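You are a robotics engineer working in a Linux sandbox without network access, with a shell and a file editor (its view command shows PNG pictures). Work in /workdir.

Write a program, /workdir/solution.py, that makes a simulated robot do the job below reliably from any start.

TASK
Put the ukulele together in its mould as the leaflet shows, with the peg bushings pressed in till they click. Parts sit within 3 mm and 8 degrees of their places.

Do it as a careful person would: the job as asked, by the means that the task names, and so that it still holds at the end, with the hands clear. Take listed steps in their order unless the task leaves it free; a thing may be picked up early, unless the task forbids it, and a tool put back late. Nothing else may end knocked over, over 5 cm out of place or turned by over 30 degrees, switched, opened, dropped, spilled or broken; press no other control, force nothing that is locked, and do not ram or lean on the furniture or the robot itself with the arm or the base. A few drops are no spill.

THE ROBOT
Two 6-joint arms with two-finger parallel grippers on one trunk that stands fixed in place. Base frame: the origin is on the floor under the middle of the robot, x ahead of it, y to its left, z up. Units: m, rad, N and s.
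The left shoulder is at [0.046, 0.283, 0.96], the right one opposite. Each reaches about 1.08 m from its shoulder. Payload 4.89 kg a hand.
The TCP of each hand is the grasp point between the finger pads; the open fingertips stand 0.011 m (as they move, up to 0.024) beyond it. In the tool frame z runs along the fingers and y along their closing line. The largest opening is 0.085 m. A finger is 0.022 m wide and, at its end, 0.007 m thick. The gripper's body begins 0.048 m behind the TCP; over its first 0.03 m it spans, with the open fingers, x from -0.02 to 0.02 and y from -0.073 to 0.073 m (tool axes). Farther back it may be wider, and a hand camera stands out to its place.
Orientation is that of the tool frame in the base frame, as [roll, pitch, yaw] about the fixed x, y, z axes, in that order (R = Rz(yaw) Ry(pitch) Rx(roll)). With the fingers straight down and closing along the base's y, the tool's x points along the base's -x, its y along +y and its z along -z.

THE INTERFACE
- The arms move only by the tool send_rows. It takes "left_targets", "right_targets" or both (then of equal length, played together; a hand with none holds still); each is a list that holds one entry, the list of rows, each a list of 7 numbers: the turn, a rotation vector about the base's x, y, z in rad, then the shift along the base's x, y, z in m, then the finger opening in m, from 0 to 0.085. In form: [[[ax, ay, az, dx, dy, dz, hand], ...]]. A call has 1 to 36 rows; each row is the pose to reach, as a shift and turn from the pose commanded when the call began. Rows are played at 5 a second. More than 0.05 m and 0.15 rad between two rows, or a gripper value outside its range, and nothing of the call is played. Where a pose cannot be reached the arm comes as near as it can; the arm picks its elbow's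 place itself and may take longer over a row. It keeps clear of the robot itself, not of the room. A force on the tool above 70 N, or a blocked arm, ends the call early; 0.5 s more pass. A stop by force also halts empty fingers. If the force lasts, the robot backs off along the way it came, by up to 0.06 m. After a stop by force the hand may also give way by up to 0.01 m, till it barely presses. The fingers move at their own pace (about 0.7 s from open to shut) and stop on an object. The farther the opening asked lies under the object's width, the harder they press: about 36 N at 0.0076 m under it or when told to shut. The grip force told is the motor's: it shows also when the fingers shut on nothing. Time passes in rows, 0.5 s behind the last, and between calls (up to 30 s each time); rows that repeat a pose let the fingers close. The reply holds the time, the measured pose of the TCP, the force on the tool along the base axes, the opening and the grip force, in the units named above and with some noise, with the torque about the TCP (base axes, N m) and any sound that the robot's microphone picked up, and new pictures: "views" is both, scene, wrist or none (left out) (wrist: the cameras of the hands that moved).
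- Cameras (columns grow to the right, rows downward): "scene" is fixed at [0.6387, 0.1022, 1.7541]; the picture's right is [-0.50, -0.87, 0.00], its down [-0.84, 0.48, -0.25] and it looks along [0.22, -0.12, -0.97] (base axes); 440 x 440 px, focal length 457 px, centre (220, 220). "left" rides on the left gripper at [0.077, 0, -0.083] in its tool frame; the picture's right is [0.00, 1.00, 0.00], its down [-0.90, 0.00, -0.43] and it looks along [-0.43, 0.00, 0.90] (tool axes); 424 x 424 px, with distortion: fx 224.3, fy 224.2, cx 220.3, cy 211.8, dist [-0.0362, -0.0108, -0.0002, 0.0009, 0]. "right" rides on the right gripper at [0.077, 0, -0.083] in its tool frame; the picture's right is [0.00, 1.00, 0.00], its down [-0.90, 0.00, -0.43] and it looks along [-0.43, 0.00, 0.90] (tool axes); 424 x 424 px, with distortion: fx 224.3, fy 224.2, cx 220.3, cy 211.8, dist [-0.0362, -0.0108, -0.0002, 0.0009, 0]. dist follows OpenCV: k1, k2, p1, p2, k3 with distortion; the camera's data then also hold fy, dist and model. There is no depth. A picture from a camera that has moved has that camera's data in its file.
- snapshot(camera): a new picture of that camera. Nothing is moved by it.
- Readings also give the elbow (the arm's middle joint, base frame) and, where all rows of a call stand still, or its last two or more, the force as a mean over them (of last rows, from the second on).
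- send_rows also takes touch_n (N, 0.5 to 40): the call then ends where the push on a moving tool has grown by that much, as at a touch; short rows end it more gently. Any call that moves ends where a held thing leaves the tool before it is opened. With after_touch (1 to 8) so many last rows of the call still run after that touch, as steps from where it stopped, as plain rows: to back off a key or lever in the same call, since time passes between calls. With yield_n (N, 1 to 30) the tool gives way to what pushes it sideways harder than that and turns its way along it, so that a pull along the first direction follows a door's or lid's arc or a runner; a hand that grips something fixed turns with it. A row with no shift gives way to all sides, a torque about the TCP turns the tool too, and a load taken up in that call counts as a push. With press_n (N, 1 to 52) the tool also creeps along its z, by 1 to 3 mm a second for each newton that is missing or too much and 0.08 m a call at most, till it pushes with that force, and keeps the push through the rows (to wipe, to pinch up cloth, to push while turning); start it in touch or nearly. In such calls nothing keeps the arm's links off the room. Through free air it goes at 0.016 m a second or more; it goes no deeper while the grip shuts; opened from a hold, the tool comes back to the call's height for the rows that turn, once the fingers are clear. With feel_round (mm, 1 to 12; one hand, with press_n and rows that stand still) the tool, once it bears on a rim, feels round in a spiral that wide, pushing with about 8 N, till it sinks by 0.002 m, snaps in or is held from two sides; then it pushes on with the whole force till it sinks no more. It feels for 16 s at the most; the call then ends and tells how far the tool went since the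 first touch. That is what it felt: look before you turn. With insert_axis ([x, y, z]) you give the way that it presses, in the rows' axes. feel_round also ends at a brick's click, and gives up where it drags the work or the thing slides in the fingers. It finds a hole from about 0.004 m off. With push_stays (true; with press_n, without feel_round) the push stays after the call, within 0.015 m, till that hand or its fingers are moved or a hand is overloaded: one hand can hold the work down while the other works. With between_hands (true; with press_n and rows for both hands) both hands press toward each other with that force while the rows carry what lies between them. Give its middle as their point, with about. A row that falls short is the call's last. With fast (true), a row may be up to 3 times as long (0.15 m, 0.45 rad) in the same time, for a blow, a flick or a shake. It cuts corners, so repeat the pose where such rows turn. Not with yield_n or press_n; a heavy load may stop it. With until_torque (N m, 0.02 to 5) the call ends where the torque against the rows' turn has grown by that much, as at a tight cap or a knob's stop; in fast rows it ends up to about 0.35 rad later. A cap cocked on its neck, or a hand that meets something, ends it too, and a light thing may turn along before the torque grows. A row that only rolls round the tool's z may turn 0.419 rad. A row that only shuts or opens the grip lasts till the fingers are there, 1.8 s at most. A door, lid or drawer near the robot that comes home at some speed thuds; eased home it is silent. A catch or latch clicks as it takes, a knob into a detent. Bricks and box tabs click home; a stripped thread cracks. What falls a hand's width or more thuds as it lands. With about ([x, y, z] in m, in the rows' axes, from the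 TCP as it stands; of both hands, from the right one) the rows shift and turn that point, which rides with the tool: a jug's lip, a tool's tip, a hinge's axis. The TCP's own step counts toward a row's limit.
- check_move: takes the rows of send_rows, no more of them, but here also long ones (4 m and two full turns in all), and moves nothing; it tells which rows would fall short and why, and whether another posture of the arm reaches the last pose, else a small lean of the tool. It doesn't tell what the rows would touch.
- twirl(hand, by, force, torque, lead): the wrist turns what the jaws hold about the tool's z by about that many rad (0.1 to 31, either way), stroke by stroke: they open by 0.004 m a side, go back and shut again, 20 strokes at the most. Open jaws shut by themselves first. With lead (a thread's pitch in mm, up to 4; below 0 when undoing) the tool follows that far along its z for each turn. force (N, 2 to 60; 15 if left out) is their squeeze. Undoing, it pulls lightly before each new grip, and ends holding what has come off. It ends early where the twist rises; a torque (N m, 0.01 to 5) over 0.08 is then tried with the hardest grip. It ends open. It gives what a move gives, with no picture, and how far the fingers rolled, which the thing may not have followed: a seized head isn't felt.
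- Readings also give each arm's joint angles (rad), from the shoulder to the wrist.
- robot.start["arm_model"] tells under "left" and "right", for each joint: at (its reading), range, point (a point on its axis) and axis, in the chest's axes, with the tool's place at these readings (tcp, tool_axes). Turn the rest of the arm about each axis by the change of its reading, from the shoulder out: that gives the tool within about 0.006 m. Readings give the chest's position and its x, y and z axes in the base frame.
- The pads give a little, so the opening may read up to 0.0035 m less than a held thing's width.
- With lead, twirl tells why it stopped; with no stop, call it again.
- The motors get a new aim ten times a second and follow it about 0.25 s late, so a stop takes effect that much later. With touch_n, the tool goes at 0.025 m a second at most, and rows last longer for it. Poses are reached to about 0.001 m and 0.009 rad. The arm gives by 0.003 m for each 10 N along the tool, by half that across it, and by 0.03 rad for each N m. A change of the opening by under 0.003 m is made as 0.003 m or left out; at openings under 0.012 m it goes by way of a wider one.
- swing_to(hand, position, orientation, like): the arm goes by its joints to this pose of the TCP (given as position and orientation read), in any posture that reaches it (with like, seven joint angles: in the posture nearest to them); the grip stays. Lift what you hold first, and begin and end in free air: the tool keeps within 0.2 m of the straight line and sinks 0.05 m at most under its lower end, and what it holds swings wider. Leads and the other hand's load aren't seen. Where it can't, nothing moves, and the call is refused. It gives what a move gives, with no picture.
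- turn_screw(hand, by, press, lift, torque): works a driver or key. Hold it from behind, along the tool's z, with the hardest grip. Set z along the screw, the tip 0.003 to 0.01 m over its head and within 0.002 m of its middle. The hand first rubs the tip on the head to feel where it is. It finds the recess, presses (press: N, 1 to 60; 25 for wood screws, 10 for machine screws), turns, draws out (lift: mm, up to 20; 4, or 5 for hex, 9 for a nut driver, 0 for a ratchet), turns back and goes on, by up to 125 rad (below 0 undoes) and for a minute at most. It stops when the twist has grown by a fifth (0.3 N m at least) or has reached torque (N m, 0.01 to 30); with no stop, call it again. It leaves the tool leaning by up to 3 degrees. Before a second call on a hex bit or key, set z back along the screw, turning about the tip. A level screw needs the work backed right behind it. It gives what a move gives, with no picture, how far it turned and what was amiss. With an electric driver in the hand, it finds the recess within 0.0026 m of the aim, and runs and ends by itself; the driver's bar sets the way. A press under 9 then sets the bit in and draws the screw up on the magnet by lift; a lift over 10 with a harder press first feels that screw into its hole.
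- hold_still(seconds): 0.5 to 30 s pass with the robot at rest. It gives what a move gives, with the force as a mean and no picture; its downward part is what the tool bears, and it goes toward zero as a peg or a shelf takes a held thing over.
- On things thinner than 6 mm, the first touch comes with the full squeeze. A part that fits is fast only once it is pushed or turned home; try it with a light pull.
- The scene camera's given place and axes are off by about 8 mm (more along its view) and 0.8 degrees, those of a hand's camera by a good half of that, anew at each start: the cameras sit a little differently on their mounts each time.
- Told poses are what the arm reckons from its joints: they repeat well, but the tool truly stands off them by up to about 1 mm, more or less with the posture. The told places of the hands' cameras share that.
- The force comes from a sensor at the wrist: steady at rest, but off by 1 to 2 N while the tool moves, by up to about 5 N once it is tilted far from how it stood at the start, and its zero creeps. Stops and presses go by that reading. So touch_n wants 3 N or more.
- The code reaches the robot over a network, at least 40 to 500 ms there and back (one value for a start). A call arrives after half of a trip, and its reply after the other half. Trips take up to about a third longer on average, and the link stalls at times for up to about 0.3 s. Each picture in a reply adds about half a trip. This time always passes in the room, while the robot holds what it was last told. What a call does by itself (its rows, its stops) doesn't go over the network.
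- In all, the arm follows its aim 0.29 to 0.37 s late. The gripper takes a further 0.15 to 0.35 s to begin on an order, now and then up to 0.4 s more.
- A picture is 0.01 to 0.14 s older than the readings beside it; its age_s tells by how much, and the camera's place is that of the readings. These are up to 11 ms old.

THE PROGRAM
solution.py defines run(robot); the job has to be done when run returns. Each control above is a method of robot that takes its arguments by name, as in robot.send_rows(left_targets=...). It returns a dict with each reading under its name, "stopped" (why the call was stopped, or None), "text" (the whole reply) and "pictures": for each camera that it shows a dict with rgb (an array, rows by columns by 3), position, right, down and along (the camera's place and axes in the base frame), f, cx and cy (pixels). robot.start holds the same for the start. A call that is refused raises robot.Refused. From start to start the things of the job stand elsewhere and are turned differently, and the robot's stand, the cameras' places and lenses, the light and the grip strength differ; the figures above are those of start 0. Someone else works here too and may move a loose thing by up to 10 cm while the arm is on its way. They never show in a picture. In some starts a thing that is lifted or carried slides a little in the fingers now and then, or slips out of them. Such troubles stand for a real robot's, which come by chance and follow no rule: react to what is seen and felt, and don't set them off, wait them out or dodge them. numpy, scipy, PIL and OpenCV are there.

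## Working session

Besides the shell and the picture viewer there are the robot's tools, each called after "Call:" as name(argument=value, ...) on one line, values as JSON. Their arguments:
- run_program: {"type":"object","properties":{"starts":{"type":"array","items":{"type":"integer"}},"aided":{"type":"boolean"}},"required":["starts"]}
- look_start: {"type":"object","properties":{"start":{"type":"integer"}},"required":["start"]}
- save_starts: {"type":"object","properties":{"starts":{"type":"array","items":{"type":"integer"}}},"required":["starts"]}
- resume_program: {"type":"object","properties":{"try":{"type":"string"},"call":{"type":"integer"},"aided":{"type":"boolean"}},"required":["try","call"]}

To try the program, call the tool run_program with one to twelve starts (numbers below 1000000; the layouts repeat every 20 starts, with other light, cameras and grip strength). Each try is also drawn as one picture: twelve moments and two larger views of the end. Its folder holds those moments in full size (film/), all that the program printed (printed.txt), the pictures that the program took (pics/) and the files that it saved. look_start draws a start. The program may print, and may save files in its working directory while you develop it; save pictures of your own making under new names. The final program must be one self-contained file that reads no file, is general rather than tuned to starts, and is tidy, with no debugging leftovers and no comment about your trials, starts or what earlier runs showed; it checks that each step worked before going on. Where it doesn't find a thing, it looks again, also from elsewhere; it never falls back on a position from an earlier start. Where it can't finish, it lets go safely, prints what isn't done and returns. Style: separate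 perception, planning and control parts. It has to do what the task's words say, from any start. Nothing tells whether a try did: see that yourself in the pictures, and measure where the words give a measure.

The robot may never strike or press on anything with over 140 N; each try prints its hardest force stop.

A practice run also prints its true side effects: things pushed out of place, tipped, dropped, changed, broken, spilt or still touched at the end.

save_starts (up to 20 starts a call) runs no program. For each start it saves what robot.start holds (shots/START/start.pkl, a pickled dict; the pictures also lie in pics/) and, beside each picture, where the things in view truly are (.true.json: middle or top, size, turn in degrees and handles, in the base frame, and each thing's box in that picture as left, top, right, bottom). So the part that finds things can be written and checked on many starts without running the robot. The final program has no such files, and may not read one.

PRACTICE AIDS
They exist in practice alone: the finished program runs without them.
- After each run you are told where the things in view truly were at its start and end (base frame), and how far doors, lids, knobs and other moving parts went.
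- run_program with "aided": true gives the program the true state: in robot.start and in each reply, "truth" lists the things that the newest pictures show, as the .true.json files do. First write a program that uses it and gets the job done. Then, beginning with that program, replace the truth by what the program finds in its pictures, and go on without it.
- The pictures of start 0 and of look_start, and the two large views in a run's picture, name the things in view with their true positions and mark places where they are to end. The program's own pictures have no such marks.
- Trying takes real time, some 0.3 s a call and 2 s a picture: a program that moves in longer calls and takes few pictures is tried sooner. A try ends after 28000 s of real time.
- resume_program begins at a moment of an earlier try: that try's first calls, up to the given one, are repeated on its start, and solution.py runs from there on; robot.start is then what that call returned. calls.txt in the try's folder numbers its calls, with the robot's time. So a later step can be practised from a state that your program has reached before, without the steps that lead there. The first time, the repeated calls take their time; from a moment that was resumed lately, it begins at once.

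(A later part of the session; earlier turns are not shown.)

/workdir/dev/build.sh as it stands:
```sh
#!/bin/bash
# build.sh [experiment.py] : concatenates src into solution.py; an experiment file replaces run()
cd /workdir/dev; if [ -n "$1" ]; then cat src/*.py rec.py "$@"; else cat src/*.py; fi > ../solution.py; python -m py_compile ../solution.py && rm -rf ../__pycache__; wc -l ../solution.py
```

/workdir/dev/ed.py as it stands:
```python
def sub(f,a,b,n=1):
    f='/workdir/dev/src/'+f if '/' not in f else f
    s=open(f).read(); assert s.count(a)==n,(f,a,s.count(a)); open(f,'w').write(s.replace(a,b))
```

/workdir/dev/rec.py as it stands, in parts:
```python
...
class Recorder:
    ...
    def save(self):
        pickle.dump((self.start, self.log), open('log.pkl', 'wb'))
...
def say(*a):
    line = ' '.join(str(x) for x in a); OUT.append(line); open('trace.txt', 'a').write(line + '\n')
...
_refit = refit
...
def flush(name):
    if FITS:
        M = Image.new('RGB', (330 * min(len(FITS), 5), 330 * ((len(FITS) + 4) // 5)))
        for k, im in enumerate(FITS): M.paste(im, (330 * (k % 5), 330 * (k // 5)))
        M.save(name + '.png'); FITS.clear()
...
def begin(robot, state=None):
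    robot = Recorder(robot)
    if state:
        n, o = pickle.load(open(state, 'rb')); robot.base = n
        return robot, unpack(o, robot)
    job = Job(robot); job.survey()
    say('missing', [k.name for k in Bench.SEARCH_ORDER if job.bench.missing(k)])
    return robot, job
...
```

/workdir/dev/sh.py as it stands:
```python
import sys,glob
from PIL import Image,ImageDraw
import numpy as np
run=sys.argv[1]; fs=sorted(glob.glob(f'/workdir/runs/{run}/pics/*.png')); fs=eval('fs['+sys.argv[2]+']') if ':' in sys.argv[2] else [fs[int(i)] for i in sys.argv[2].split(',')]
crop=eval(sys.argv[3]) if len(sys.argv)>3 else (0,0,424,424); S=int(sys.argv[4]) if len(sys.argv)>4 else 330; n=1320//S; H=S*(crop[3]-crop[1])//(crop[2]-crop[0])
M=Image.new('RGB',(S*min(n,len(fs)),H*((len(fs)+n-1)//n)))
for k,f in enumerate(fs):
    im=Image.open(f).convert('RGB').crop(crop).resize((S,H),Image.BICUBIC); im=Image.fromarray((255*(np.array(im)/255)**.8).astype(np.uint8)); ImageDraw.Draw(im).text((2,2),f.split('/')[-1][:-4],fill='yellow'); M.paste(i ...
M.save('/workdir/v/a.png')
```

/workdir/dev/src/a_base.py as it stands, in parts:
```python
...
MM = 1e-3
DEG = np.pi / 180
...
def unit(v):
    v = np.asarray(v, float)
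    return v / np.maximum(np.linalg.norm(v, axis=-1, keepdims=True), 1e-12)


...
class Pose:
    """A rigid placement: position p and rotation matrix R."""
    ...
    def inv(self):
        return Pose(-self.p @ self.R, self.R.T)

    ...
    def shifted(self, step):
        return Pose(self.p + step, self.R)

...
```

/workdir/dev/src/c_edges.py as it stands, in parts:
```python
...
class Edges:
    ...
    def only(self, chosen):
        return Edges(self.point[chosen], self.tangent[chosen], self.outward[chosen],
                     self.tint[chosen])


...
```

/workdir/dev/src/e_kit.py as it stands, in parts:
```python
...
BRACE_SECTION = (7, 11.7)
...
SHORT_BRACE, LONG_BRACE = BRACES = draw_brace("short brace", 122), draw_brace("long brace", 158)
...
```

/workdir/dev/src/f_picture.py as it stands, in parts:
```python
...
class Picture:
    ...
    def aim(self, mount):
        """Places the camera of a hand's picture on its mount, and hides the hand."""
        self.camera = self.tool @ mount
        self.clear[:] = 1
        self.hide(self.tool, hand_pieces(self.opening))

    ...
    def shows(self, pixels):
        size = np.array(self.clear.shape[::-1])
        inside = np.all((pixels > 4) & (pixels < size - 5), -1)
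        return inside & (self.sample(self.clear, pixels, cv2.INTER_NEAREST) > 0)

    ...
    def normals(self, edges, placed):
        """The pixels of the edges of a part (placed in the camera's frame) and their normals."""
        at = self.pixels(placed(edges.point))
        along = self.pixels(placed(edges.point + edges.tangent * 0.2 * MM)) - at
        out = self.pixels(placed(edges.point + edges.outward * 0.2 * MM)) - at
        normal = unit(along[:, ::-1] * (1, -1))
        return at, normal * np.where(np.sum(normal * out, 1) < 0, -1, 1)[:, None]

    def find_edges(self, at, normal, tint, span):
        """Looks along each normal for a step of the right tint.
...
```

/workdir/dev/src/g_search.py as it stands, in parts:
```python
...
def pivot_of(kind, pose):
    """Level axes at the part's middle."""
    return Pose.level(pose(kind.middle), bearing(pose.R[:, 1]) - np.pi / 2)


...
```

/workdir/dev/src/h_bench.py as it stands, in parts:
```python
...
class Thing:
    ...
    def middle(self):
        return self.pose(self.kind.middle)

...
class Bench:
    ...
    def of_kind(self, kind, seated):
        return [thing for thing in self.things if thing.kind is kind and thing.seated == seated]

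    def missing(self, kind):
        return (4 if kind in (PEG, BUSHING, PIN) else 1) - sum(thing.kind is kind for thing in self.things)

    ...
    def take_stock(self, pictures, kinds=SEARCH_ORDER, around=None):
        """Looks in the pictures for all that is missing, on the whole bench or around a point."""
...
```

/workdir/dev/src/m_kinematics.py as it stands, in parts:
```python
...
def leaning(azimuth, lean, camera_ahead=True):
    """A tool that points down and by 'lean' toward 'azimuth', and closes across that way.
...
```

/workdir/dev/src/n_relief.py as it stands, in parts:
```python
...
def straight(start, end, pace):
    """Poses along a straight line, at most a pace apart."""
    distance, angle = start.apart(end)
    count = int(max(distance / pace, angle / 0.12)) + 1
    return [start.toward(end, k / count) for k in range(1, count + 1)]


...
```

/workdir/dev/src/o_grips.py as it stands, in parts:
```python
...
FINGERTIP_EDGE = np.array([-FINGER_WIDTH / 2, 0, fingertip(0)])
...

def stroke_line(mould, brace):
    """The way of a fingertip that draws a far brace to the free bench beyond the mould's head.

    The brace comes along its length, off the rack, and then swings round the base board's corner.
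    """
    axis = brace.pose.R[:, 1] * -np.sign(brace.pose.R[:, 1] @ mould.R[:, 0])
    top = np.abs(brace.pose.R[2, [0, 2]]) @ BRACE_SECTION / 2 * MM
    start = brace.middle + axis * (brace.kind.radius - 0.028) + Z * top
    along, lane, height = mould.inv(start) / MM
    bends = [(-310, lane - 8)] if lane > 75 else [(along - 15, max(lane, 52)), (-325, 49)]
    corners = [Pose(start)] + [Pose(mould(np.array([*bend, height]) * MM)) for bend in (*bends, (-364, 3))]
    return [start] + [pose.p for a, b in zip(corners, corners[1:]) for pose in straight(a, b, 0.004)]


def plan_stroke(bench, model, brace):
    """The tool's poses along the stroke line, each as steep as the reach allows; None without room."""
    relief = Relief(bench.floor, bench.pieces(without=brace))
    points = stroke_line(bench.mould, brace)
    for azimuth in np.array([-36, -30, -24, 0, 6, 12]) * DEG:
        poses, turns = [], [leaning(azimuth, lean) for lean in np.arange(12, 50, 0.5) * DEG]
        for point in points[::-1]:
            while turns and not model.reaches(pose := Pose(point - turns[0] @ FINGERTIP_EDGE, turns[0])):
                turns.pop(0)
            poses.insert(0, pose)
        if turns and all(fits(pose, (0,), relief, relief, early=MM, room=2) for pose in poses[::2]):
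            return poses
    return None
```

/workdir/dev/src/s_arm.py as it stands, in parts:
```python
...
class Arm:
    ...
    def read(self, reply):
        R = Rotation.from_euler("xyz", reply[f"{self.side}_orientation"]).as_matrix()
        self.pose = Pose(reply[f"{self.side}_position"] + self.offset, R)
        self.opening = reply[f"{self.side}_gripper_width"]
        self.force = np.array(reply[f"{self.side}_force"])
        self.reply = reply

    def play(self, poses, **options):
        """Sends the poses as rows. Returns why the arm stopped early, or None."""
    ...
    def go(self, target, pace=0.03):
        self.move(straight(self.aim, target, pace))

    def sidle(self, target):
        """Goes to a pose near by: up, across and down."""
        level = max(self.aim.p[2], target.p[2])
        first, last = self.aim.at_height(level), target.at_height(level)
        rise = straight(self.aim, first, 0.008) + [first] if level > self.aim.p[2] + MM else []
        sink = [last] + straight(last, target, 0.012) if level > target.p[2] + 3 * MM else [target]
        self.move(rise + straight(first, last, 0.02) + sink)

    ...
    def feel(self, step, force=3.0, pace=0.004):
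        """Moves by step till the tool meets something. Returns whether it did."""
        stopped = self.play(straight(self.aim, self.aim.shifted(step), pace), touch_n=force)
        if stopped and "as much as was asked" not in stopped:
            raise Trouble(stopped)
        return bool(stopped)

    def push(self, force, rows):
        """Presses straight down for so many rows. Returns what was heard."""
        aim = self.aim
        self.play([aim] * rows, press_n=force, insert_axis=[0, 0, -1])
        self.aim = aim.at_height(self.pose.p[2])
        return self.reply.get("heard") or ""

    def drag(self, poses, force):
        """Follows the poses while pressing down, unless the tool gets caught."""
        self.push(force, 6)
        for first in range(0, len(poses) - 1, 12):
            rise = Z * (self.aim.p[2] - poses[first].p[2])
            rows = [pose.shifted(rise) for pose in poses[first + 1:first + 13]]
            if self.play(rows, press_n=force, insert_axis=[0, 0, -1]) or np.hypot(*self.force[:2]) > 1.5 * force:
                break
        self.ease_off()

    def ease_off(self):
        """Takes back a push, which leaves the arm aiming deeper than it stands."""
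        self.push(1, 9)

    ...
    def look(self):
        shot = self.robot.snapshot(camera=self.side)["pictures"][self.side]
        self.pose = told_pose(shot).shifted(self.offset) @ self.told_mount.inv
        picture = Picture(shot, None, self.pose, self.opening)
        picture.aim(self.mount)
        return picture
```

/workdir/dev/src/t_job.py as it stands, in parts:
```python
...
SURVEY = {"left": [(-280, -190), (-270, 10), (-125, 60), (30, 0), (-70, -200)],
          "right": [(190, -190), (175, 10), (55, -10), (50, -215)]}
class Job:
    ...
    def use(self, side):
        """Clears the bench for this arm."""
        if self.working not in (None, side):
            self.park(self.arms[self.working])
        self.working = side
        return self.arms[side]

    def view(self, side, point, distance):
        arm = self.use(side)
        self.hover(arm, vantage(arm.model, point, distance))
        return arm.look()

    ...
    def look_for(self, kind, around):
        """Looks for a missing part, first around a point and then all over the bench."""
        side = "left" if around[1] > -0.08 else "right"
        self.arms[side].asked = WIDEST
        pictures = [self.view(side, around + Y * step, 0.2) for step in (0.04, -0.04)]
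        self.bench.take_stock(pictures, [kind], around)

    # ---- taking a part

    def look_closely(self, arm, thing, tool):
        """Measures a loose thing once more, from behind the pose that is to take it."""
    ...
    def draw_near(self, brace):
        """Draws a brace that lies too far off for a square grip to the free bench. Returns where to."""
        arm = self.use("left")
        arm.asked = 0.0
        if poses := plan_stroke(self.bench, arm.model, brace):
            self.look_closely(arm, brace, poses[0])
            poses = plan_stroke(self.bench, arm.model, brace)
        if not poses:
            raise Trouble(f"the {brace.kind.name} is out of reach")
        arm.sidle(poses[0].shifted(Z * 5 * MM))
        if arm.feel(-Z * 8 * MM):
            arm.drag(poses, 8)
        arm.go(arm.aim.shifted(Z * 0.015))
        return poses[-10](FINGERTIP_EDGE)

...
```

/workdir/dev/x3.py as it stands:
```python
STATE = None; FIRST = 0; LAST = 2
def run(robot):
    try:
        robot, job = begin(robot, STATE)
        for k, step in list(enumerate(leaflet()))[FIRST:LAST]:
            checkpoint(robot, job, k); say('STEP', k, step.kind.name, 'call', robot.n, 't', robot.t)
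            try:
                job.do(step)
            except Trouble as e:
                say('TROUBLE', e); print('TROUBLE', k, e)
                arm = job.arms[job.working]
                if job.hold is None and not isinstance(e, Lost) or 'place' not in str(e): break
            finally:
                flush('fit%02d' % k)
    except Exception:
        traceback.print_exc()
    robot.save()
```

Call:
run_program(starts=[22,34,20])

```text
start 22: the program ran to its end; ended at 102 s after 38 calls; force stops 0; side effects: none; picture: runs/028_start22/film.png
truly, at the start (base frame, m): short brace middle [1.008, 0.144, 0.746], turned -3.0 degrees; long brace middle [1.072, 0.089, 0.754], turned 8.0 degrees; soundboard middle [0.752, 0.24, 0.756], turned -94.0 degrees; ukulele neck middle [0.885, 0.194, 0.768], turned -90.0 degrees; fretboard middle [0.703, -0.128, 0.754], turned -87.0 degrees; bridge middle [0.702, 0.05, 0.744], turned -17.0 degrees; tuning peg middle [0.813, 0.055, 0.769], turned -90.0 degrees; bridge pin middle [0.777, 0.06, 0.759], turned -90.0 degrees; tuning peg middle [0.813, 0.013, 0.769], turned -90.0 degrees; tuning peg middle [0.813, -0.029, 0.769], turned -90.0 degrees; tuning peg middle [0.813, -0.071, 0.769], turned -90.0 degrees; string nut middle [0.777, -0.115, 0.756], turned 0.0 degrees; saddle middle [0.777, -0.2, 0.756], turned 0.0 degrees; peg bushing middle [0.806, -0.11, 0.759], turned -84.0 degrees; peg bushing middle [0.806, -0.157, 0.759], turned -111.0 degrees; peg bushing middle [0.817, -0.201, 0.759], turned -93.0 degrees
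truly, at the end (base frame, m): short brace middle [1.012, 0.197, 0.746], turned -2.0 degrees; long brace middle [1.072, 0.089, 0.754], turned 8.0 degrees; soundboard middle [0.752, 0.24, 0.756], turned -94.0 degrees; ukulele neck middle [0.885, 0.194, 0.768], turned -90.0 degrees; fretboard middle [0.703, -0.128, 0.754], turned -87.0 degrees; bridge middle [0.702, 0.05, 0.744], turned -17.0 degrees; string nut middle [0.777, -0.115, 0.756], turned 0.0 degrees; saddle middle [0.777, -0.2, 0.756], turned 0.0 degrees; peg bushing middle [0.806, -0.11, 0.759], turned -84.0 degrees; peg bushing middle [0.806, -0.157, 0.759], turned -111.0 degrees; peg bushing middle [0.817, -0.201, 0.759], turned -93.0 degrees; peg bushing middle [0.804, -0.231, 0.759], turned -97.0 degrees; tortoiseshell scratchplate middle [0.898, 0.512, 0.753], turned -90.0 degrees; dome knob middle [0.749, 0.414, 0.749], turned -90.0 degrees; output jack middle [0.753, 0.474, 0.755], turned -90.0 degrees; dome knob middle [0.697, 0.414, 0.749], turned -90.0 degrees
Traceback (most recent call last):
  File "solution.py", line 2006, in run
    job.do(step)
    ~~~~~~^^^^^^
  File "solution.py", line 1862, in do
    thing = self.bench.of_kind(step.kind, False)[0]
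            ~~~~~~~~~~~~~~~~~~~~~~~~~~~~~~~~~~~~^^^
IndexError: list index out of range

start 34: the program ran to its end; ended at 116 s after 38 calls; force stops 0; side effects: none; picture: runs/028_start34/film.png
truly, at the start (base frame, m): short brace middle [1.009, 0.115, 0.743], turned 2.0 degrees; long brace middle [1.072, 0.14, 0.754], turned -4.0 degrees; soundboard middle [0.757, 0.241, 0.756], turned -90.0 degrees; ukulele neck middle [0.885, 0.194, 0.768], turned -90.0 degrees; fretboard middle [0.701, -0.131, 0.754], turned -90.0 degrees; bridge middle [0.683, 0.065, 0.744], turned 27.0 degrees; tuning peg middle [0.813, 0.055, 0.769], turned -90.0 degrees; tuning peg middle [0.813, 0.013, 0.769], turned -90.0 degrees; tuning peg middle [0.813, -0.029, 0.769], turned -90.0 degrees; tuning peg middle [0.813, -0.071, 0.769], turned -90.0 degrees; string nut middle [0.777, -0.115, 0.756], turned 0.0 degrees; saddle middle [0.777, -0.2, 0.756], turned 0.0 degrees; peg bushing middle [0.808, -0.118, 0.759], turned -101.0 degrees; peg bushing middle [0.821, -0.157, 0.759], turned -81.0 degrees; peg bushing middle [0.813, -0.195, 0.759], turned -90.0 degrees; peg bushing middle [0.813, -0.231, 0.759], turned -90.0 degrees
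truly, at the end (base frame, m): short brace middle [1.004, 0.152, 0.743], turned 171.0 degrees; long brace middle [1.072, 0.14, 0.754], turned -4.0 degrees; soundboard middle [0.757, 0.241, 0.756], turned -90.0 degrees; ukulele neck middle [0.885, 0.194, 0.768], turned -90.0 degrees; fretboard middle [0.701, -0.131, 0.754], turned -90.0 degrees; bridge middle [0.683, 0.065, 0.744], turned 27.0 degrees; tuning peg middle [0.813, -0.029, 0.769], turned -90.0 degrees; tuning peg middle [0.813, -0.071, 0.769], turned -90.0 degrees; string nut middle [0.777, -0.115, 0.756], turned 0.0 degrees; saddle middle [0.777, -0.2, 0.756], turned 0.0 degrees; peg bushing middle [0.808, -0.118, 0.759], turned -101.0 degrees; peg bushing middle [0.821, -0.157, 0.759], turned -81.0 degrees; peg bushing middle [0.813, -0.195, 0.759], turned -90.0 degrees; peg bushing middle [0.813, -0.231, 0.759], turned -90.0 degrees; tortoiseshell scratchplate middle [0.898, 0.512, 0.753], turned -90.0 degrees; dome knob middle [0.749, 0.414, 0.749], turned -90.0 degrees
Traceback (most recent call last):
  File "solution.py", line 2006, in run
    job.do(step)
    ~~~~~~^^^^^^
  File "solution.py", line 1862, in do
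    thing = self.bench.of_kind(step.kind, False)[0]
            ~~~~~~~~~~~~~~~~~~~~~~~~~~~~~~~~~~~~^^^
IndexError: list index out of range

start 20: the program ran to its end; ended at 110 s after 38 calls; force stops 0; side effects: none; picture: runs/028_start20/film.png
truly, at the start (base frame, m): short brace middle [1.025, 0.117, 0.754], turned 1.0 degrees; long brace middle [1.074, 0.113, 0.754], turned 5.0 degrees; soundboard middle [0.757, 0.241, 0.756], turned -90.0 degrees; ukulele neck middle [0.885, 0.194, 0.768], turned -90.0 degrees; fretboard middle [0.701, -0.131, 0.754], turned -90.0 degrees; bridge middle [0.699, 0.05, 0.744], turned 20.0 degrees; tuning peg middle [0.813, 0.055, 0.769], turned -90.0 degrees; bridge pin middle [0.777, 0.06, 0.759], turned -90.0 degrees; tuning peg middle [0.813, 0.013, 0.769], turned -90.0 degrees; bridge pin middle [0.777, 0.026, 0.759], turned -90.0 degrees; tuning peg middle [0.813, -0.029, 0.769], turned -90.0 degrees; bridge pin middle [0.777, -0.008, 0.759], turned -90.0 degrees; tuning peg middle [0.813, -0.071, 0.769], turned -90.0 degrees; bridge pin middle [0.777, -0.042, 0.759], turned -90.0 degrees; string nut middle [0.777, -0.115, 0.756], turned 0.0 degrees; saddle middle [0.777, -0.2, 0.756], turned 0.0 degrees
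truly, at the end (base frame, m): short brace middle [1.026, 0.128, 0.754], turned 2.0 degrees; long brace middle [1.074, 0.113, 0.754], turned 5.0 degrees; soundboard middle [0.757, 0.241, 0.756], turned -90.0 degrees; ukulele neck middle [0.885, 0.194, 0.768], turned -90.0 degrees; fretboard middle [0.701, -0.131, 0.754], turned -90.0 degrees; bridge middle [0.699, 0.05, 0.744], turned 20.0 degrees; tuning peg middle [0.813, 0.013, 0.769], turned -90.0 degrees; string nut middle [0.777, -0.115, 0.756], turned 0.0 degrees; saddle middle [0.777, -0.2, 0.756], turned 0.0 degrees; peg bushing middle [0.816, -0.13, 0.759], turned -97.0 degrees; peg bushing middle [0.813, -0.159, 0.759], turned -90.0 degrees; peg bushing middle [0.801, -0.188, 0.759], turned -88.0 degrees; peg bushing middle [0.813, -0.231, 0.759], turned -90.0 degrees; tortoiseshell scratchplate middle [0.898, 0.512, 0.753], turned -90.0 degrees; dome knob middle [0.749, 0.414, 0.749], turned -90.0 degrees; output jack middle [0.753, 0.474, 0.755], turned -90.0 degrees
Traceback (most recent call last):
  File "solution.py", line 2006, in run
    job.do(step)
    ~~~~~~^^^^^^
  File "solution.py", line 1862, in do
    thing = self.bench.of_kind(step.kind, False)[0]
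            ~~~~~~~~~~~~~~~~~~~~~~~~~~~~~~~~~~~~^^^
IndexError: list index out of range
```

```bash
cd /workdir; for d in runs/028*; do echo == $d; cat $d/trace.txt; done
```

```text
== runs/028_start20
missing []
STEP 0 short brace call 19 t 37.8
   relocate [-0.49  0.18  0.21 -2.45  0.65  0.36] sd [0.05 0.19 0.24 8.5  5.   1.31] m0.54 n196
   feel 3.0 asked -8.0 went [ 0.1 -0.1 -5.1] True F [-0.8  0.1  1.6] w 0.0
   push (8, 6) went [ 0.   0.  -0.1] F [-3.   0.4  8.3] 
   push (1, 9) went [-1.6  0.8  0.4] F [-0.3 -0.3  0.5] 
   drag [(786, [-3, 0, 8]), (776, [-1, 0, 3]), (767, [0, -4, 8]), (766, [0, -4, 8]), (766, [3, -3, 7]), (766, [4, -3, 8]), (766, [0, 0, 0])] [962.2 359.7 740.2]
   look_for [989.62 336.37 759.85] []
== runs/028_start22
missing []
STEP 0 short brace call 19 t 34.7
   relocate [ -0.23   0.77  -3.21 -80.56   4.01   1.27] sd [0.05 0.19 0.22 7.43 4.95 1.26] m0.70 n205
   feel 3.0 asked -8.0 went [ 0.2  0.  -4.9] True F [0.2 0.  0.9] w 0.0
   push (8, 6) went [ 0.2  0.  -0.1] F [-1.3  0.2  8.1] 
   push (1, 9) went [-1.3  0.4  0.1] F [0.3 0.  0.5] 
   drag [(777, [-1, 0, 8]), (777, [0, -3, 7]), (774, [1, 0, 5]), (766, [0, -5, 8]), (766, [4, -4, 8]), (766, [4, -3, 8]), (766, [0, 0, 0])] [962.3 360.  739.6]
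   look_for [989.61 337.74 751.15] []
== runs/028_start34
missing []
STEP 0 short brace call 19 t 40.9
   relocate [  0.16   0.4   -0.83 -14.53  -0.56   3.42] sd [ 0.06  0.22  0.31 11.08  5.19  1.53] m0.66 n205
   feel 3.0 asked -8.0 went [ 0.2  0.  -4.8] True F [ 0.  -0.9  0.8] w 0.0
   push (8, 6) went [ 0.   0.  -0.1] F [-2.  -0.4  7.8] 
   push (1, 9) went [-2.3  1.   0.1] F [ 0.2 -0.1  0.3] 
   drag [(773, [-2, 0, 8]), (773, [0, -4, 9]), (765, [-1, -6, 8]), (766, [-1, -6, 9]), (766, [3, -4, 8]), (765, [4, -4, 9]), (766, [0, 0, 0])] [960.8 360.4 739.6]
   look_for [988.71 337.52 745.93] []
```

```bash
cd /workdir/dev; cat > x5.py <<'E'
def run(robot):
    robot, job = begin(robot, '/workdir/runs/016_start22/state02.pkl')
    try:
        arm=job.use('left')
        th=job.bench.of_kind(SHORT_BRACE,False)[0]; kind=th.kind
        edge=FINGERTIP_EDGE; arm.asked=0.0
        axis=lambda: th.pose.R[:,1]*np.sign(th.pose.R[1,1])
        c=lambda: th.middle+axis()*(0.02)+Z*5.85*MM
        R=leaning(-26*DEG,20*DEG)
        job.look_closely(arm,th,Pose(c()-R@edge,R)); T=Pose(c()-R@edge,R); ax=unit(axis()*(1,1,0))
        arm.sidle(T.shifted(Z*5*MM)); arm.feel(-Z*8*MM); say('touch',(arm.pose(edge)-c())*1e3)
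        def measure():
            p=arm.look(); c=[_refit(kind.shape,q,pivot_of(kind,q),[p],[1e-3,3e-3,0,0,0,.02],(6,4,2,1.5)) for q in (th.pose.shifted(ax*d) for d in np.arange(-.024,.025,.004))]
            def ends(pose):
                e=kind.shape(pose.inv(p.camera.p)); e=e.only(np.abs(e.tangent[:,1])<.5); pl=p.camera.inv@pose; at,n=p.normals(e,pl); off,w=p.find_edges(at,n,e.tint,1.5); return np.sum((abs(off)<.8)*w*p.shows(at))
            pose,fit=max(c,key=lambda e:ends(e[0])); th.pose=pose; return round(fit.match,2)
        measure(); sgn=1
        for force,pace,press in ((8,.004,1),(8,.004,1),(8,.001,1),(8,.001,1),(8,.004,0),(8,.004,0),(3,.002,1),(3,.002,1),(16,.004,1),(16,.004,1),(8,.01,1),(8,.01,1)):
            arm.push(force,6); p=arm.pose.p; th0=th.pose; th.pose=th.pose.shifted(ax*.02*sgn)
            arm.play(straight(arm.aim,arm.aim.shifted(ax*.03*sgn),pace*1.01),**(dict(press_n=force,insert_axis=[0,0,-1]) if press else {})); m=measure()
            say(force,pace,press,'finger %.1f'%((arm.pose.p-p)@ax*1e3),'brace %.1f'%((th.pose.p-th0.p)@ax*1e3),arm.force,m); sgn=-sgn
        arm.ease_off(); arm.go(arm.aim.shifted(Z*.03)); arm.look()
    except Exception: traceback.print_exc()
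    flush('fit'); robot.save()
E
./build.sh x5.py
```

```text
2022 ../solution.py
```

Call:
resume_program(try="016_start22", call=19)

```text
start 22: the program ran to its end; ended at 119 s after 47 calls; force stops 0; side effects: none; picture: runs/029_start22/film.png
truly, at the start (base frame, m): short brace middle [1.008, 0.144, 0.746], turned -3.0 degrees; long brace middle [1.072, 0.089, 0.754], turned 8.0 degrees; soundboard middle [0.752, 0.24, 0.756], turned -94.0 degrees; ukulele neck middle [0.885, 0.194, 0.768], turned -90.0 degrees; fretboard middle [0.703, -0.128, 0.754], turned -87.0 degrees; bridge middle [0.702, 0.05, 0.744], turned -17.0 degrees; tuning peg middle [0.813, 0.055, 0.769], turned -90.0 degrees; bridge pin middle [0.777, 0.06, 0.759], turned -90.0 degrees; tuning peg middle [0.813, 0.013, 0.769], turned -90.0 degrees; tuning peg middle [0.813, -0.029, 0.769], turned -90.0 degrees; tuning peg middle [0.813, -0.071, 0.769], turned -90.0 degrees; string nut middle [0.777, -0.115, 0.756], turned 0.0 degrees; saddle middle [0.777, -0.2, 0.756], turned 0.0 degrees; peg bushing middle [0.806, -0.11, 0.759], turned -84.0 degrees; peg bushing middle [0.806, -0.157, 0.759], turned -111.0 degrees; peg bushing middle [0.817, -0.201, 0.759], turned -93.0 degrees
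truly, at the end (base frame, m): short brace middle [1.013, 0.145, 0.746], turned -10.0 degrees; long brace middle [1.072, 0.089, 0.754], turned 8.0 degrees; soundboard middle [0.752, 0.24, 0.756], turned -94.0 degrees; ukulele neck middle [0.885, 0.194, 0.768], turned -90.0 degrees; fretboard middle [0.703, -0.128, 0.754], turned -87.0 degrees; bridge middle [0.702, 0.05, 0.744], turned -17.0 degrees; string nut middle [0.777, -0.115, 0.756], turned 0.0 degrees; saddle middle [0.777, -0.2, 0.756], turned 0.0 degrees; peg bushing middle [0.806, -0.11, 0.759], turned -84.0 degrees; peg bushing middle [0.806, -0.157, 0.759], turned -111.0 degrees; peg bushing middle [0.817, -0.201, 0.759], turned -93.0 degrees; peg bushing middle [0.804, -0.231, 0.759], turned -97.0 degrees; leaflet middle [1.239, 0.083, 0.873], turned -97.0 degrees; orange plug middle [0.715, -0.398, 0.746], turned 90.0 degrees; orange plug middle [0.715, -0.442, 0.746], turned 90.0 degrees; green plug middle [0.715, -0.352, 0.746], turned 90.0 degrees
```

```bash
cd /workdir; grep -v push runs/029_start22/trace.txt; cd dev; python sh.py 029_start22 -14: "(100,100,424,330)" 330
```

```text
   relocate [ -0.24   0.54  -3.84 -90.46   0.82   0.78] sd [0.05 0.18 0.21 7.19 5.19 1.23] m0.54 n208
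   feel 3.0 asked -8.0 went [ 0.  -0.2 -4.6] True F [ 0.7 -0.5  1.8] w 0.0
touch [ 0.04 -0.06  0.01]
8 0.004 1 finger 28.7 brace 23.3 [ 0.9 -4.9  9.1] 0.73
8 0.004 1 finger -26.4 brace -22.9 [0.8 3.2 8.1] 0.72
8 0.001 1 finger 26.3 brace 25.6 [ 0.1 -4.   8.3] 0.76
8 0.001 1 finger -25.5 brace -25.7 [2.1 3.2 6.9] 0.83
8 0.004 0 finger 26.8 brace 23.3 [ 0.4 -3.8  8.2] 0.63
8 0.004 0 finger -26.2 brace -25.3 [0.8 3.  7.8] 0.78
3 0.002 1 finger 29.3 brace 27.9 [ 0.5 -1.9  3. ] 0.64
3 0.002 1 finger -28.8 brace -29.3 [0.3 1.2 3.4] 0.75
16 0.004 1 finger 26.3 brace 21.1 [-2.3 -6.8 14. ] 0.37
16 0.004 1 finger -22.6 brace -18.5 [-2.3  8.  16.2] 0.75
8 0.01 1 finger 27.0 brace 12.5 [-0.2 -3.3  6.6] 0.68
8 0.01 1 finger -24.6 brace -9.9 [-2.6  6.6  9.4] 0.86
```

View /workdir/v/a.png

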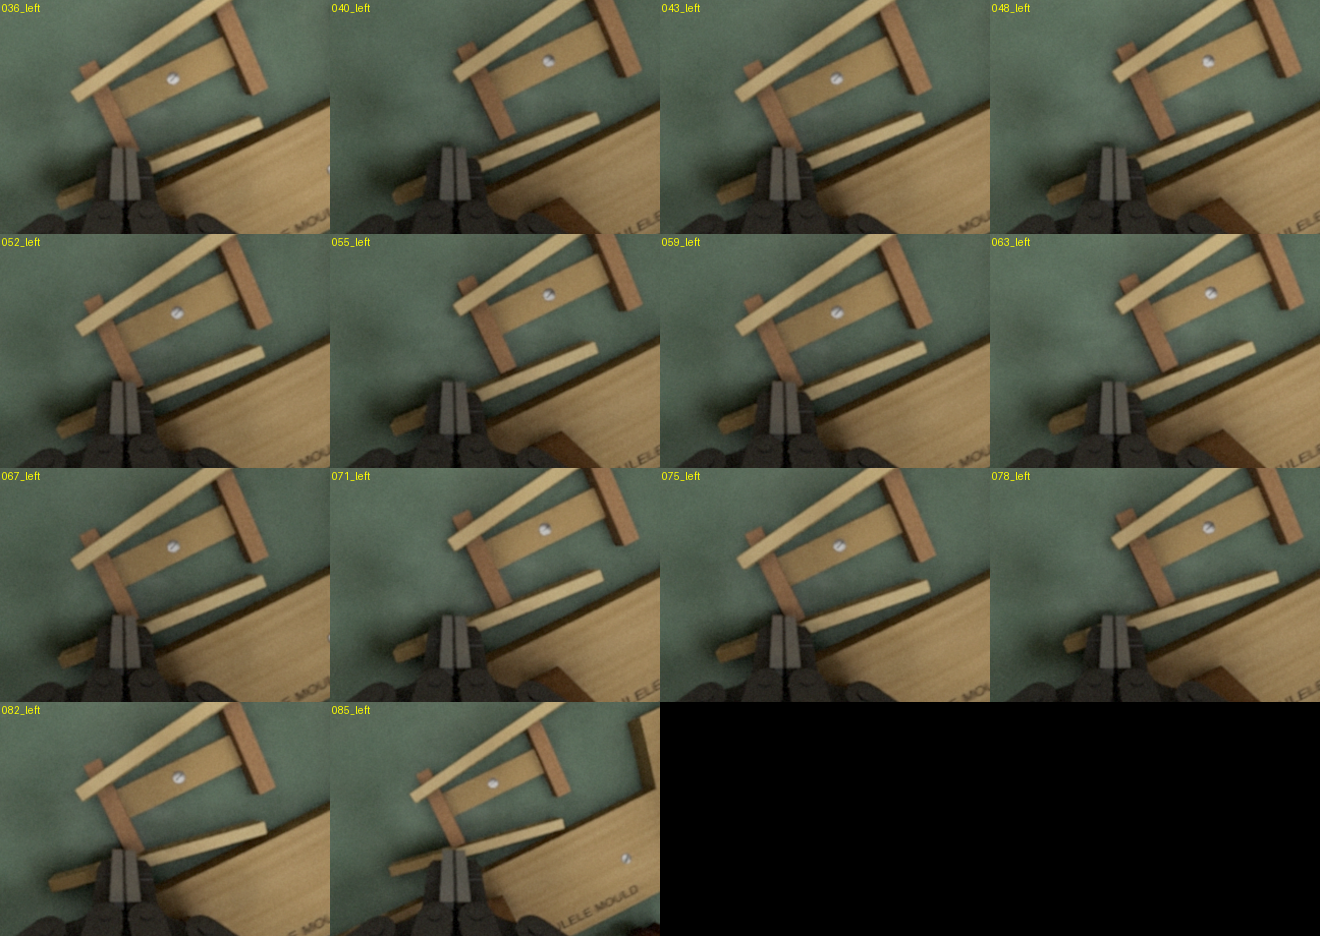

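```bash
cd /workdir/dev
python - <<'E'
from ed import sub
s=open('src/o_grips.py').read()
a=s.index('def stroke_line'); b=s.index('def plan_stroke')
s=s[:a]+'''def stroke_line(bench, brace):
    """The way of a fingertip that draws a far brace toward the free bench beyond the mould's head.

    A raised brace is drawn off the rack by its middle. One on the bench is drawn by its end,
    first along the base board and then round its corner.
    """
    mould, half = bench.mould, brace.kind.radius / MM
    raised = brace.pose(brace.kind.corners)[:, 2].max() > bench.floor + 0.016
    axis = brace.pose.R[:, 1] * -np.sign(brace.pose.R[:, 1] @ mould.R[:, 0])
    top = np.abs(brace.pose.R[2, [0, 2]]) @ BRACE_SECTION / 2
    start = brace.middle + (axis * (0 if raised else half - 28) + Z * top) * MM
    along, lane, height = mould.inv(start) / MM
    if raised:
        bends = [(min(-178 - half, along - 30), min(lane, 100))]
    else:
        bends = [(along - 15, max(lane, 52)), (-325, min(max(lane - 15, 49), 80))] * int(along > -300) + [(-364, 3)]
    corners = [Pose(start)] + [Pose(mould(np.array([*bend, height]) * MM)) for bend in bends]
    return [start] + [pose.p for a, b in zip(corners, corners[1:]) for pose in straight(a, b, 1.2 * MM)]


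'''+s[b:]
open('src/o_grips.py','w').write(s)
sub('o_grips.py','stroke_line(bench.mould, brace)','stroke_line(bench, brace)')
sub('o_grips.py','for pose in poses[::2]','for pose in poses[::5]')
sub('s_arm.py','''len(poses) - 1, 12):''','''len(poses) - 1, 30):''')
sub('s_arm.py','''first + 13]''','''first + 31]''')
sub('s_arm.py','''> 1.5 * force''','''> 2.5 * force''')
sub('t_job.py','arm.drag(poses, 8)','arm.drag(poses, 5)')
sub('t_job.py','''        return poses[-10](FINGERTIP_EDGE)''','''        return poses[-min(25, len(poses))](FINGERTIP_EDGE)''')
sub('t_job.py','''        self.bench.take_stock(pictures, [kind], around)
''','''        self.bench.take_stock(pictures, [kind], around)
        if self.bench.missing(kind):
            pictures += [self.view(side, self.bench.mould(np.array([u, v, 25]) * MM), 0.23) for u, v in SURVEY[side]]
            self.bench.take_stock(pictures, [kind])
''')
E
./build.sh x3.py
```

```text
2024 ../solution.py
```

Call:
run_program(starts=[22,34,20])

```text
start 22: the program ran to its end; ended at 393 s after 160 calls; force stops 0; side effects: none; picture: runs/030_start22/film.png
truly, at the start (base frame, m): short brace middle [1.008, 0.144, 0.746], turned -3.0 degrees; long brace middle [1.072, 0.089, 0.754], turned 8.0 degrees; soundboard middle [0.752, 0.24, 0.756], turned -94.0 degrees; ukulele neck middle [0.885, 0.194, 0.768], turned -90.0 degrees; fretboard middle [0.703, -0.128, 0.754], turned -87.0 degrees; bridge middle [0.702, 0.05, 0.744], turned -17.0 degrees; tuning peg middle [0.813, 0.055, 0.769], turned -90.0 degrees; bridge pin middle [0.777, 0.06, 0.759], turned -90.0 degrees; tuning peg middle [0.813, 0.013, 0.769], turned -90.0 degrees; tuning peg middle [0.813, -0.029, 0.769], turned -90.0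 degrees; tuning peg middle [0.813, -0.071, 0.769], turned -90.0 degrees; string nut middle [0.777, -0.115, 0.756], turned 0.0 degrees; saddle middle [0.777, -0.2, 0.756], turned 0.0 degrees; peg bushing middle [0.806, -0.11, 0.759], turned -84.0 degrees; peg bushing middle [0.806, -0.157, 0.759], turned -111.0 degrees; peg bushing middle [0.817, -0.201, 0.759], turned -93.0 degrees
truly, at the end (base frame, m): short brace middle [0.96, -0.047, 0.798], turned -90.0 degrees; long brace middle [0.96, -0.183, 0.803], turned 90.0 degrees; soundboard middle [0.752, 0.24, 0.756], turned -94.0 degrees; ukulele neck middle [0.885, 0.194, 0.768], turned -90.0 degrees; fretboard middle [0.703, -0.128, 0.754], turned -87.0 degrees; bridge middle [0.702, 0.05, 0.744], turned -17.0 degrees; tuning peg middle [0.813, 0.013, 0.769], turned -90.0 degrees; tuning peg middle [0.813, -0.029, 0.769], turned -90.0 degrees; bridge pin middle [0.777, -0.008, 0.759], turned -90.0 degrees; string nut middle [0.777, -0.115, 0.756], turned 0.0 degrees; saddle middle [0.777, -0.2, 0.756], turned 0.0 degrees; peg bushing middle [0.806, -0.11, 0.759], turned -84.0 degrees; peg bushing middle [0.806, -0.157, 0.759], turned -111.0 degrees; peg bushing middle [0.817, -0.201, 0.759], turned -93.0 degrees; peg bushing middle [0.804, -0.231, 0.759], turned -97.0 degrees; green patch lead middle [0.828, -0.331, 0.743]
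the short brace has moved
the long brace has moved

start 34: the program ran to its end; ended at 225 s after 69 calls; force stops 0; side effects: none; picture: runs/030_start34/film.png
truly, at the start (base frame, m): short brace middle [1.009, 0.115, 0.743], turned 2.0 degrees; long brace middle [1.072, 0.14, 0.754], turned -4.0 degrees; soundboard middle [0.757, 0.241, 0.756], turned -90.0 degrees; ukulele neck middle [0.885, 0.194, 0.768], turned -90.0 degrees; fretboard middle [0.701, -0.131, 0.754], turned -90.0 degrees; bridge middle [0.683, 0.065, 0.744], turned 27.0 degrees; tuning peg middle [0.813, 0.055, 0.769], turned -90.0 degrees; tuning peg middle [0.813, 0.013, 0.769], turned -90.0 degrees; tuning peg middle [0.813, -0.029, 0.769], turned -90.0 degrees; tuning peg middle [0.813, -0.071, 0.769], turned -90.0 degrees; string nut middle [0.777, -0.115, 0.756], turned 0.0 degrees; saddle middle [0.777, -0.2, 0.756], turned 0.0 degrees; peg bushing middle [0.808, -0.118, 0.759], turned -101.0 degrees; peg bushing middle [0.821, -0.157, 0.759], turned -81.0 degrees; peg bushing middle [0.813, -0.195, 0.759], turned -90.0 degrees; peg bushing middle [0.813, -0.231, 0.759], turned -90.0 degrees
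truly, at the end (base frame, m): short brace middle [1.012, 0.223, 0.743], turned -88.0 degrees; long brace middle [1.072, 0.14, 0.754], turned -4.0 degrees; soundboard middle [0.757, 0.241, 0.756], turned -90.0 degrees; ukulele neck middle [0.885, 0.194, 0.768], turned -90.0 degrees; fretboard middle [0.701, -0.131, 0.754], turned -90.0 degrees; bridge middle [0.683, 0.065, 0.744], turned 27.0 degrees; tuning peg middle [0.813, -0.029, 0.769], turned -90.0 degrees; tuning peg middle [0.813, -0.071, 0.769], turned -90.0 degrees; string nut middle [0.777, -0.115, 0.756], turned 0.0 degrees; saddle middle [0.777, -0.2, 0.756], turned 0.0 degrees; peg bushing middle [0.808, -0.118, 0.759], turned -101.0 degrees; peg bushing middle [0.821, -0.157, 0.759], turned -81.0 degrees; peg bushing middle [0.813, -0.195, 0.759], turned -90.0 degrees; peg bushing middle [0.813, -0.231, 0.759], turned -90.0 degrees; tortoiseshell scratchplate middle [0.898, 0.512, 0.753], turned -90.0 degrees; dome knob middle [0.749, 0.414, 0.749], turned -90.0 degrees
TROUBLE 0 the short brace is out of reach

start 20: the program ran to its end; ended at 250 s after 97 calls; force stops 0; side effects: none; picture: runs/030_start20/film.png
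truly, at the start (base frame, m): short brace middle [1.025, 0.117, 0.754], turned 1.0 degrees; long brace middle [1.074, 0.113, 0.754], turned 5.0 degrees; soundboard middle [0.757, 0.241, 0.756], turned -90.0 degrees; ukulele neck middle [0.885, 0.194, 0.768], turned -90.0 degrees; fretboard middle [0.701, -0.131, 0.754], turned -90.0 degrees; bridge middle [0.699, 0.05, 0.744], turned 20.0 degrees; tuning peg middle [0.813, 0.055, 0.769], turned -90.0 degrees; bridge pin middle [0.777, 0.06, 0.759], turned -90.0 degrees; tuning peg middle [0.813, 0.013, 0.769], turned -90.0 degrees; bridge pin middle [0.777, 0.026, 0.759], turned -90.0 degrees; tuning peg middle [0.813, -0.029, 0.769], turned -90.0 degrees; bridge pin middle [0.777, -0.008, 0.759], turned -90.0 degrees; tuning peg middle [0.813, -0.071, 0.769], turned -90.0 degrees; bridge pin middle [0.777, -0.042, 0.759], turned -90.0 degrees; string nut middle [0.777, -0.115, 0.756], turned 0.0 degrees; saddle middle [0.777, -0.2, 0.756], turned 0.0 degrees
truly, at the end (base frame, m): short brace middle [1.041, 0.211, 0.75], turned 5.0 degrees; long brace middle [1.074, 0.113, 0.754], turned 5.0 degrees; soundboard middle [0.757, 0.241, 0.756], turned -90.0 degrees; ukulele neck middle [0.885, 0.194, 0.768], turned -90.0 degrees; fretboard middle [0.701, -0.131, 0.754], turned -90.0 degrees; bridge middle [0.699, 0.05, 0.744], turned 20.0 degrees; tuning peg middle [0.813, 0.055, 0.769], turned -90.0 degrees; bridge pin middle [0.777, 0.06, 0.759], turned -90.0 degrees; tuning peg middle [0.813, 0.013, 0.769], turned -90.0 degrees; bridge pin middle [0.777, 0.026, 0.759], turned -90.0 degrees; string nut middle [0.777, -0.115, 0.756], turned 0.0 degrees; saddle middle [0.777, -0.2, 0.756], turned 0.0 degrees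; peg bushing middle [0.816, -0.13, 0.759], turned -97.0 degrees; peg bushing middle [0.813, -0.159, 0.759], turned -90.0 degrees; peg bushing middle [0.801, -0.188, 0.759], turned -88.0 degrees; peg bushing middle [0.813, -0.231, 0.759], turned -90.0 degrees
TROUBLE 0 the short brace is not in
```

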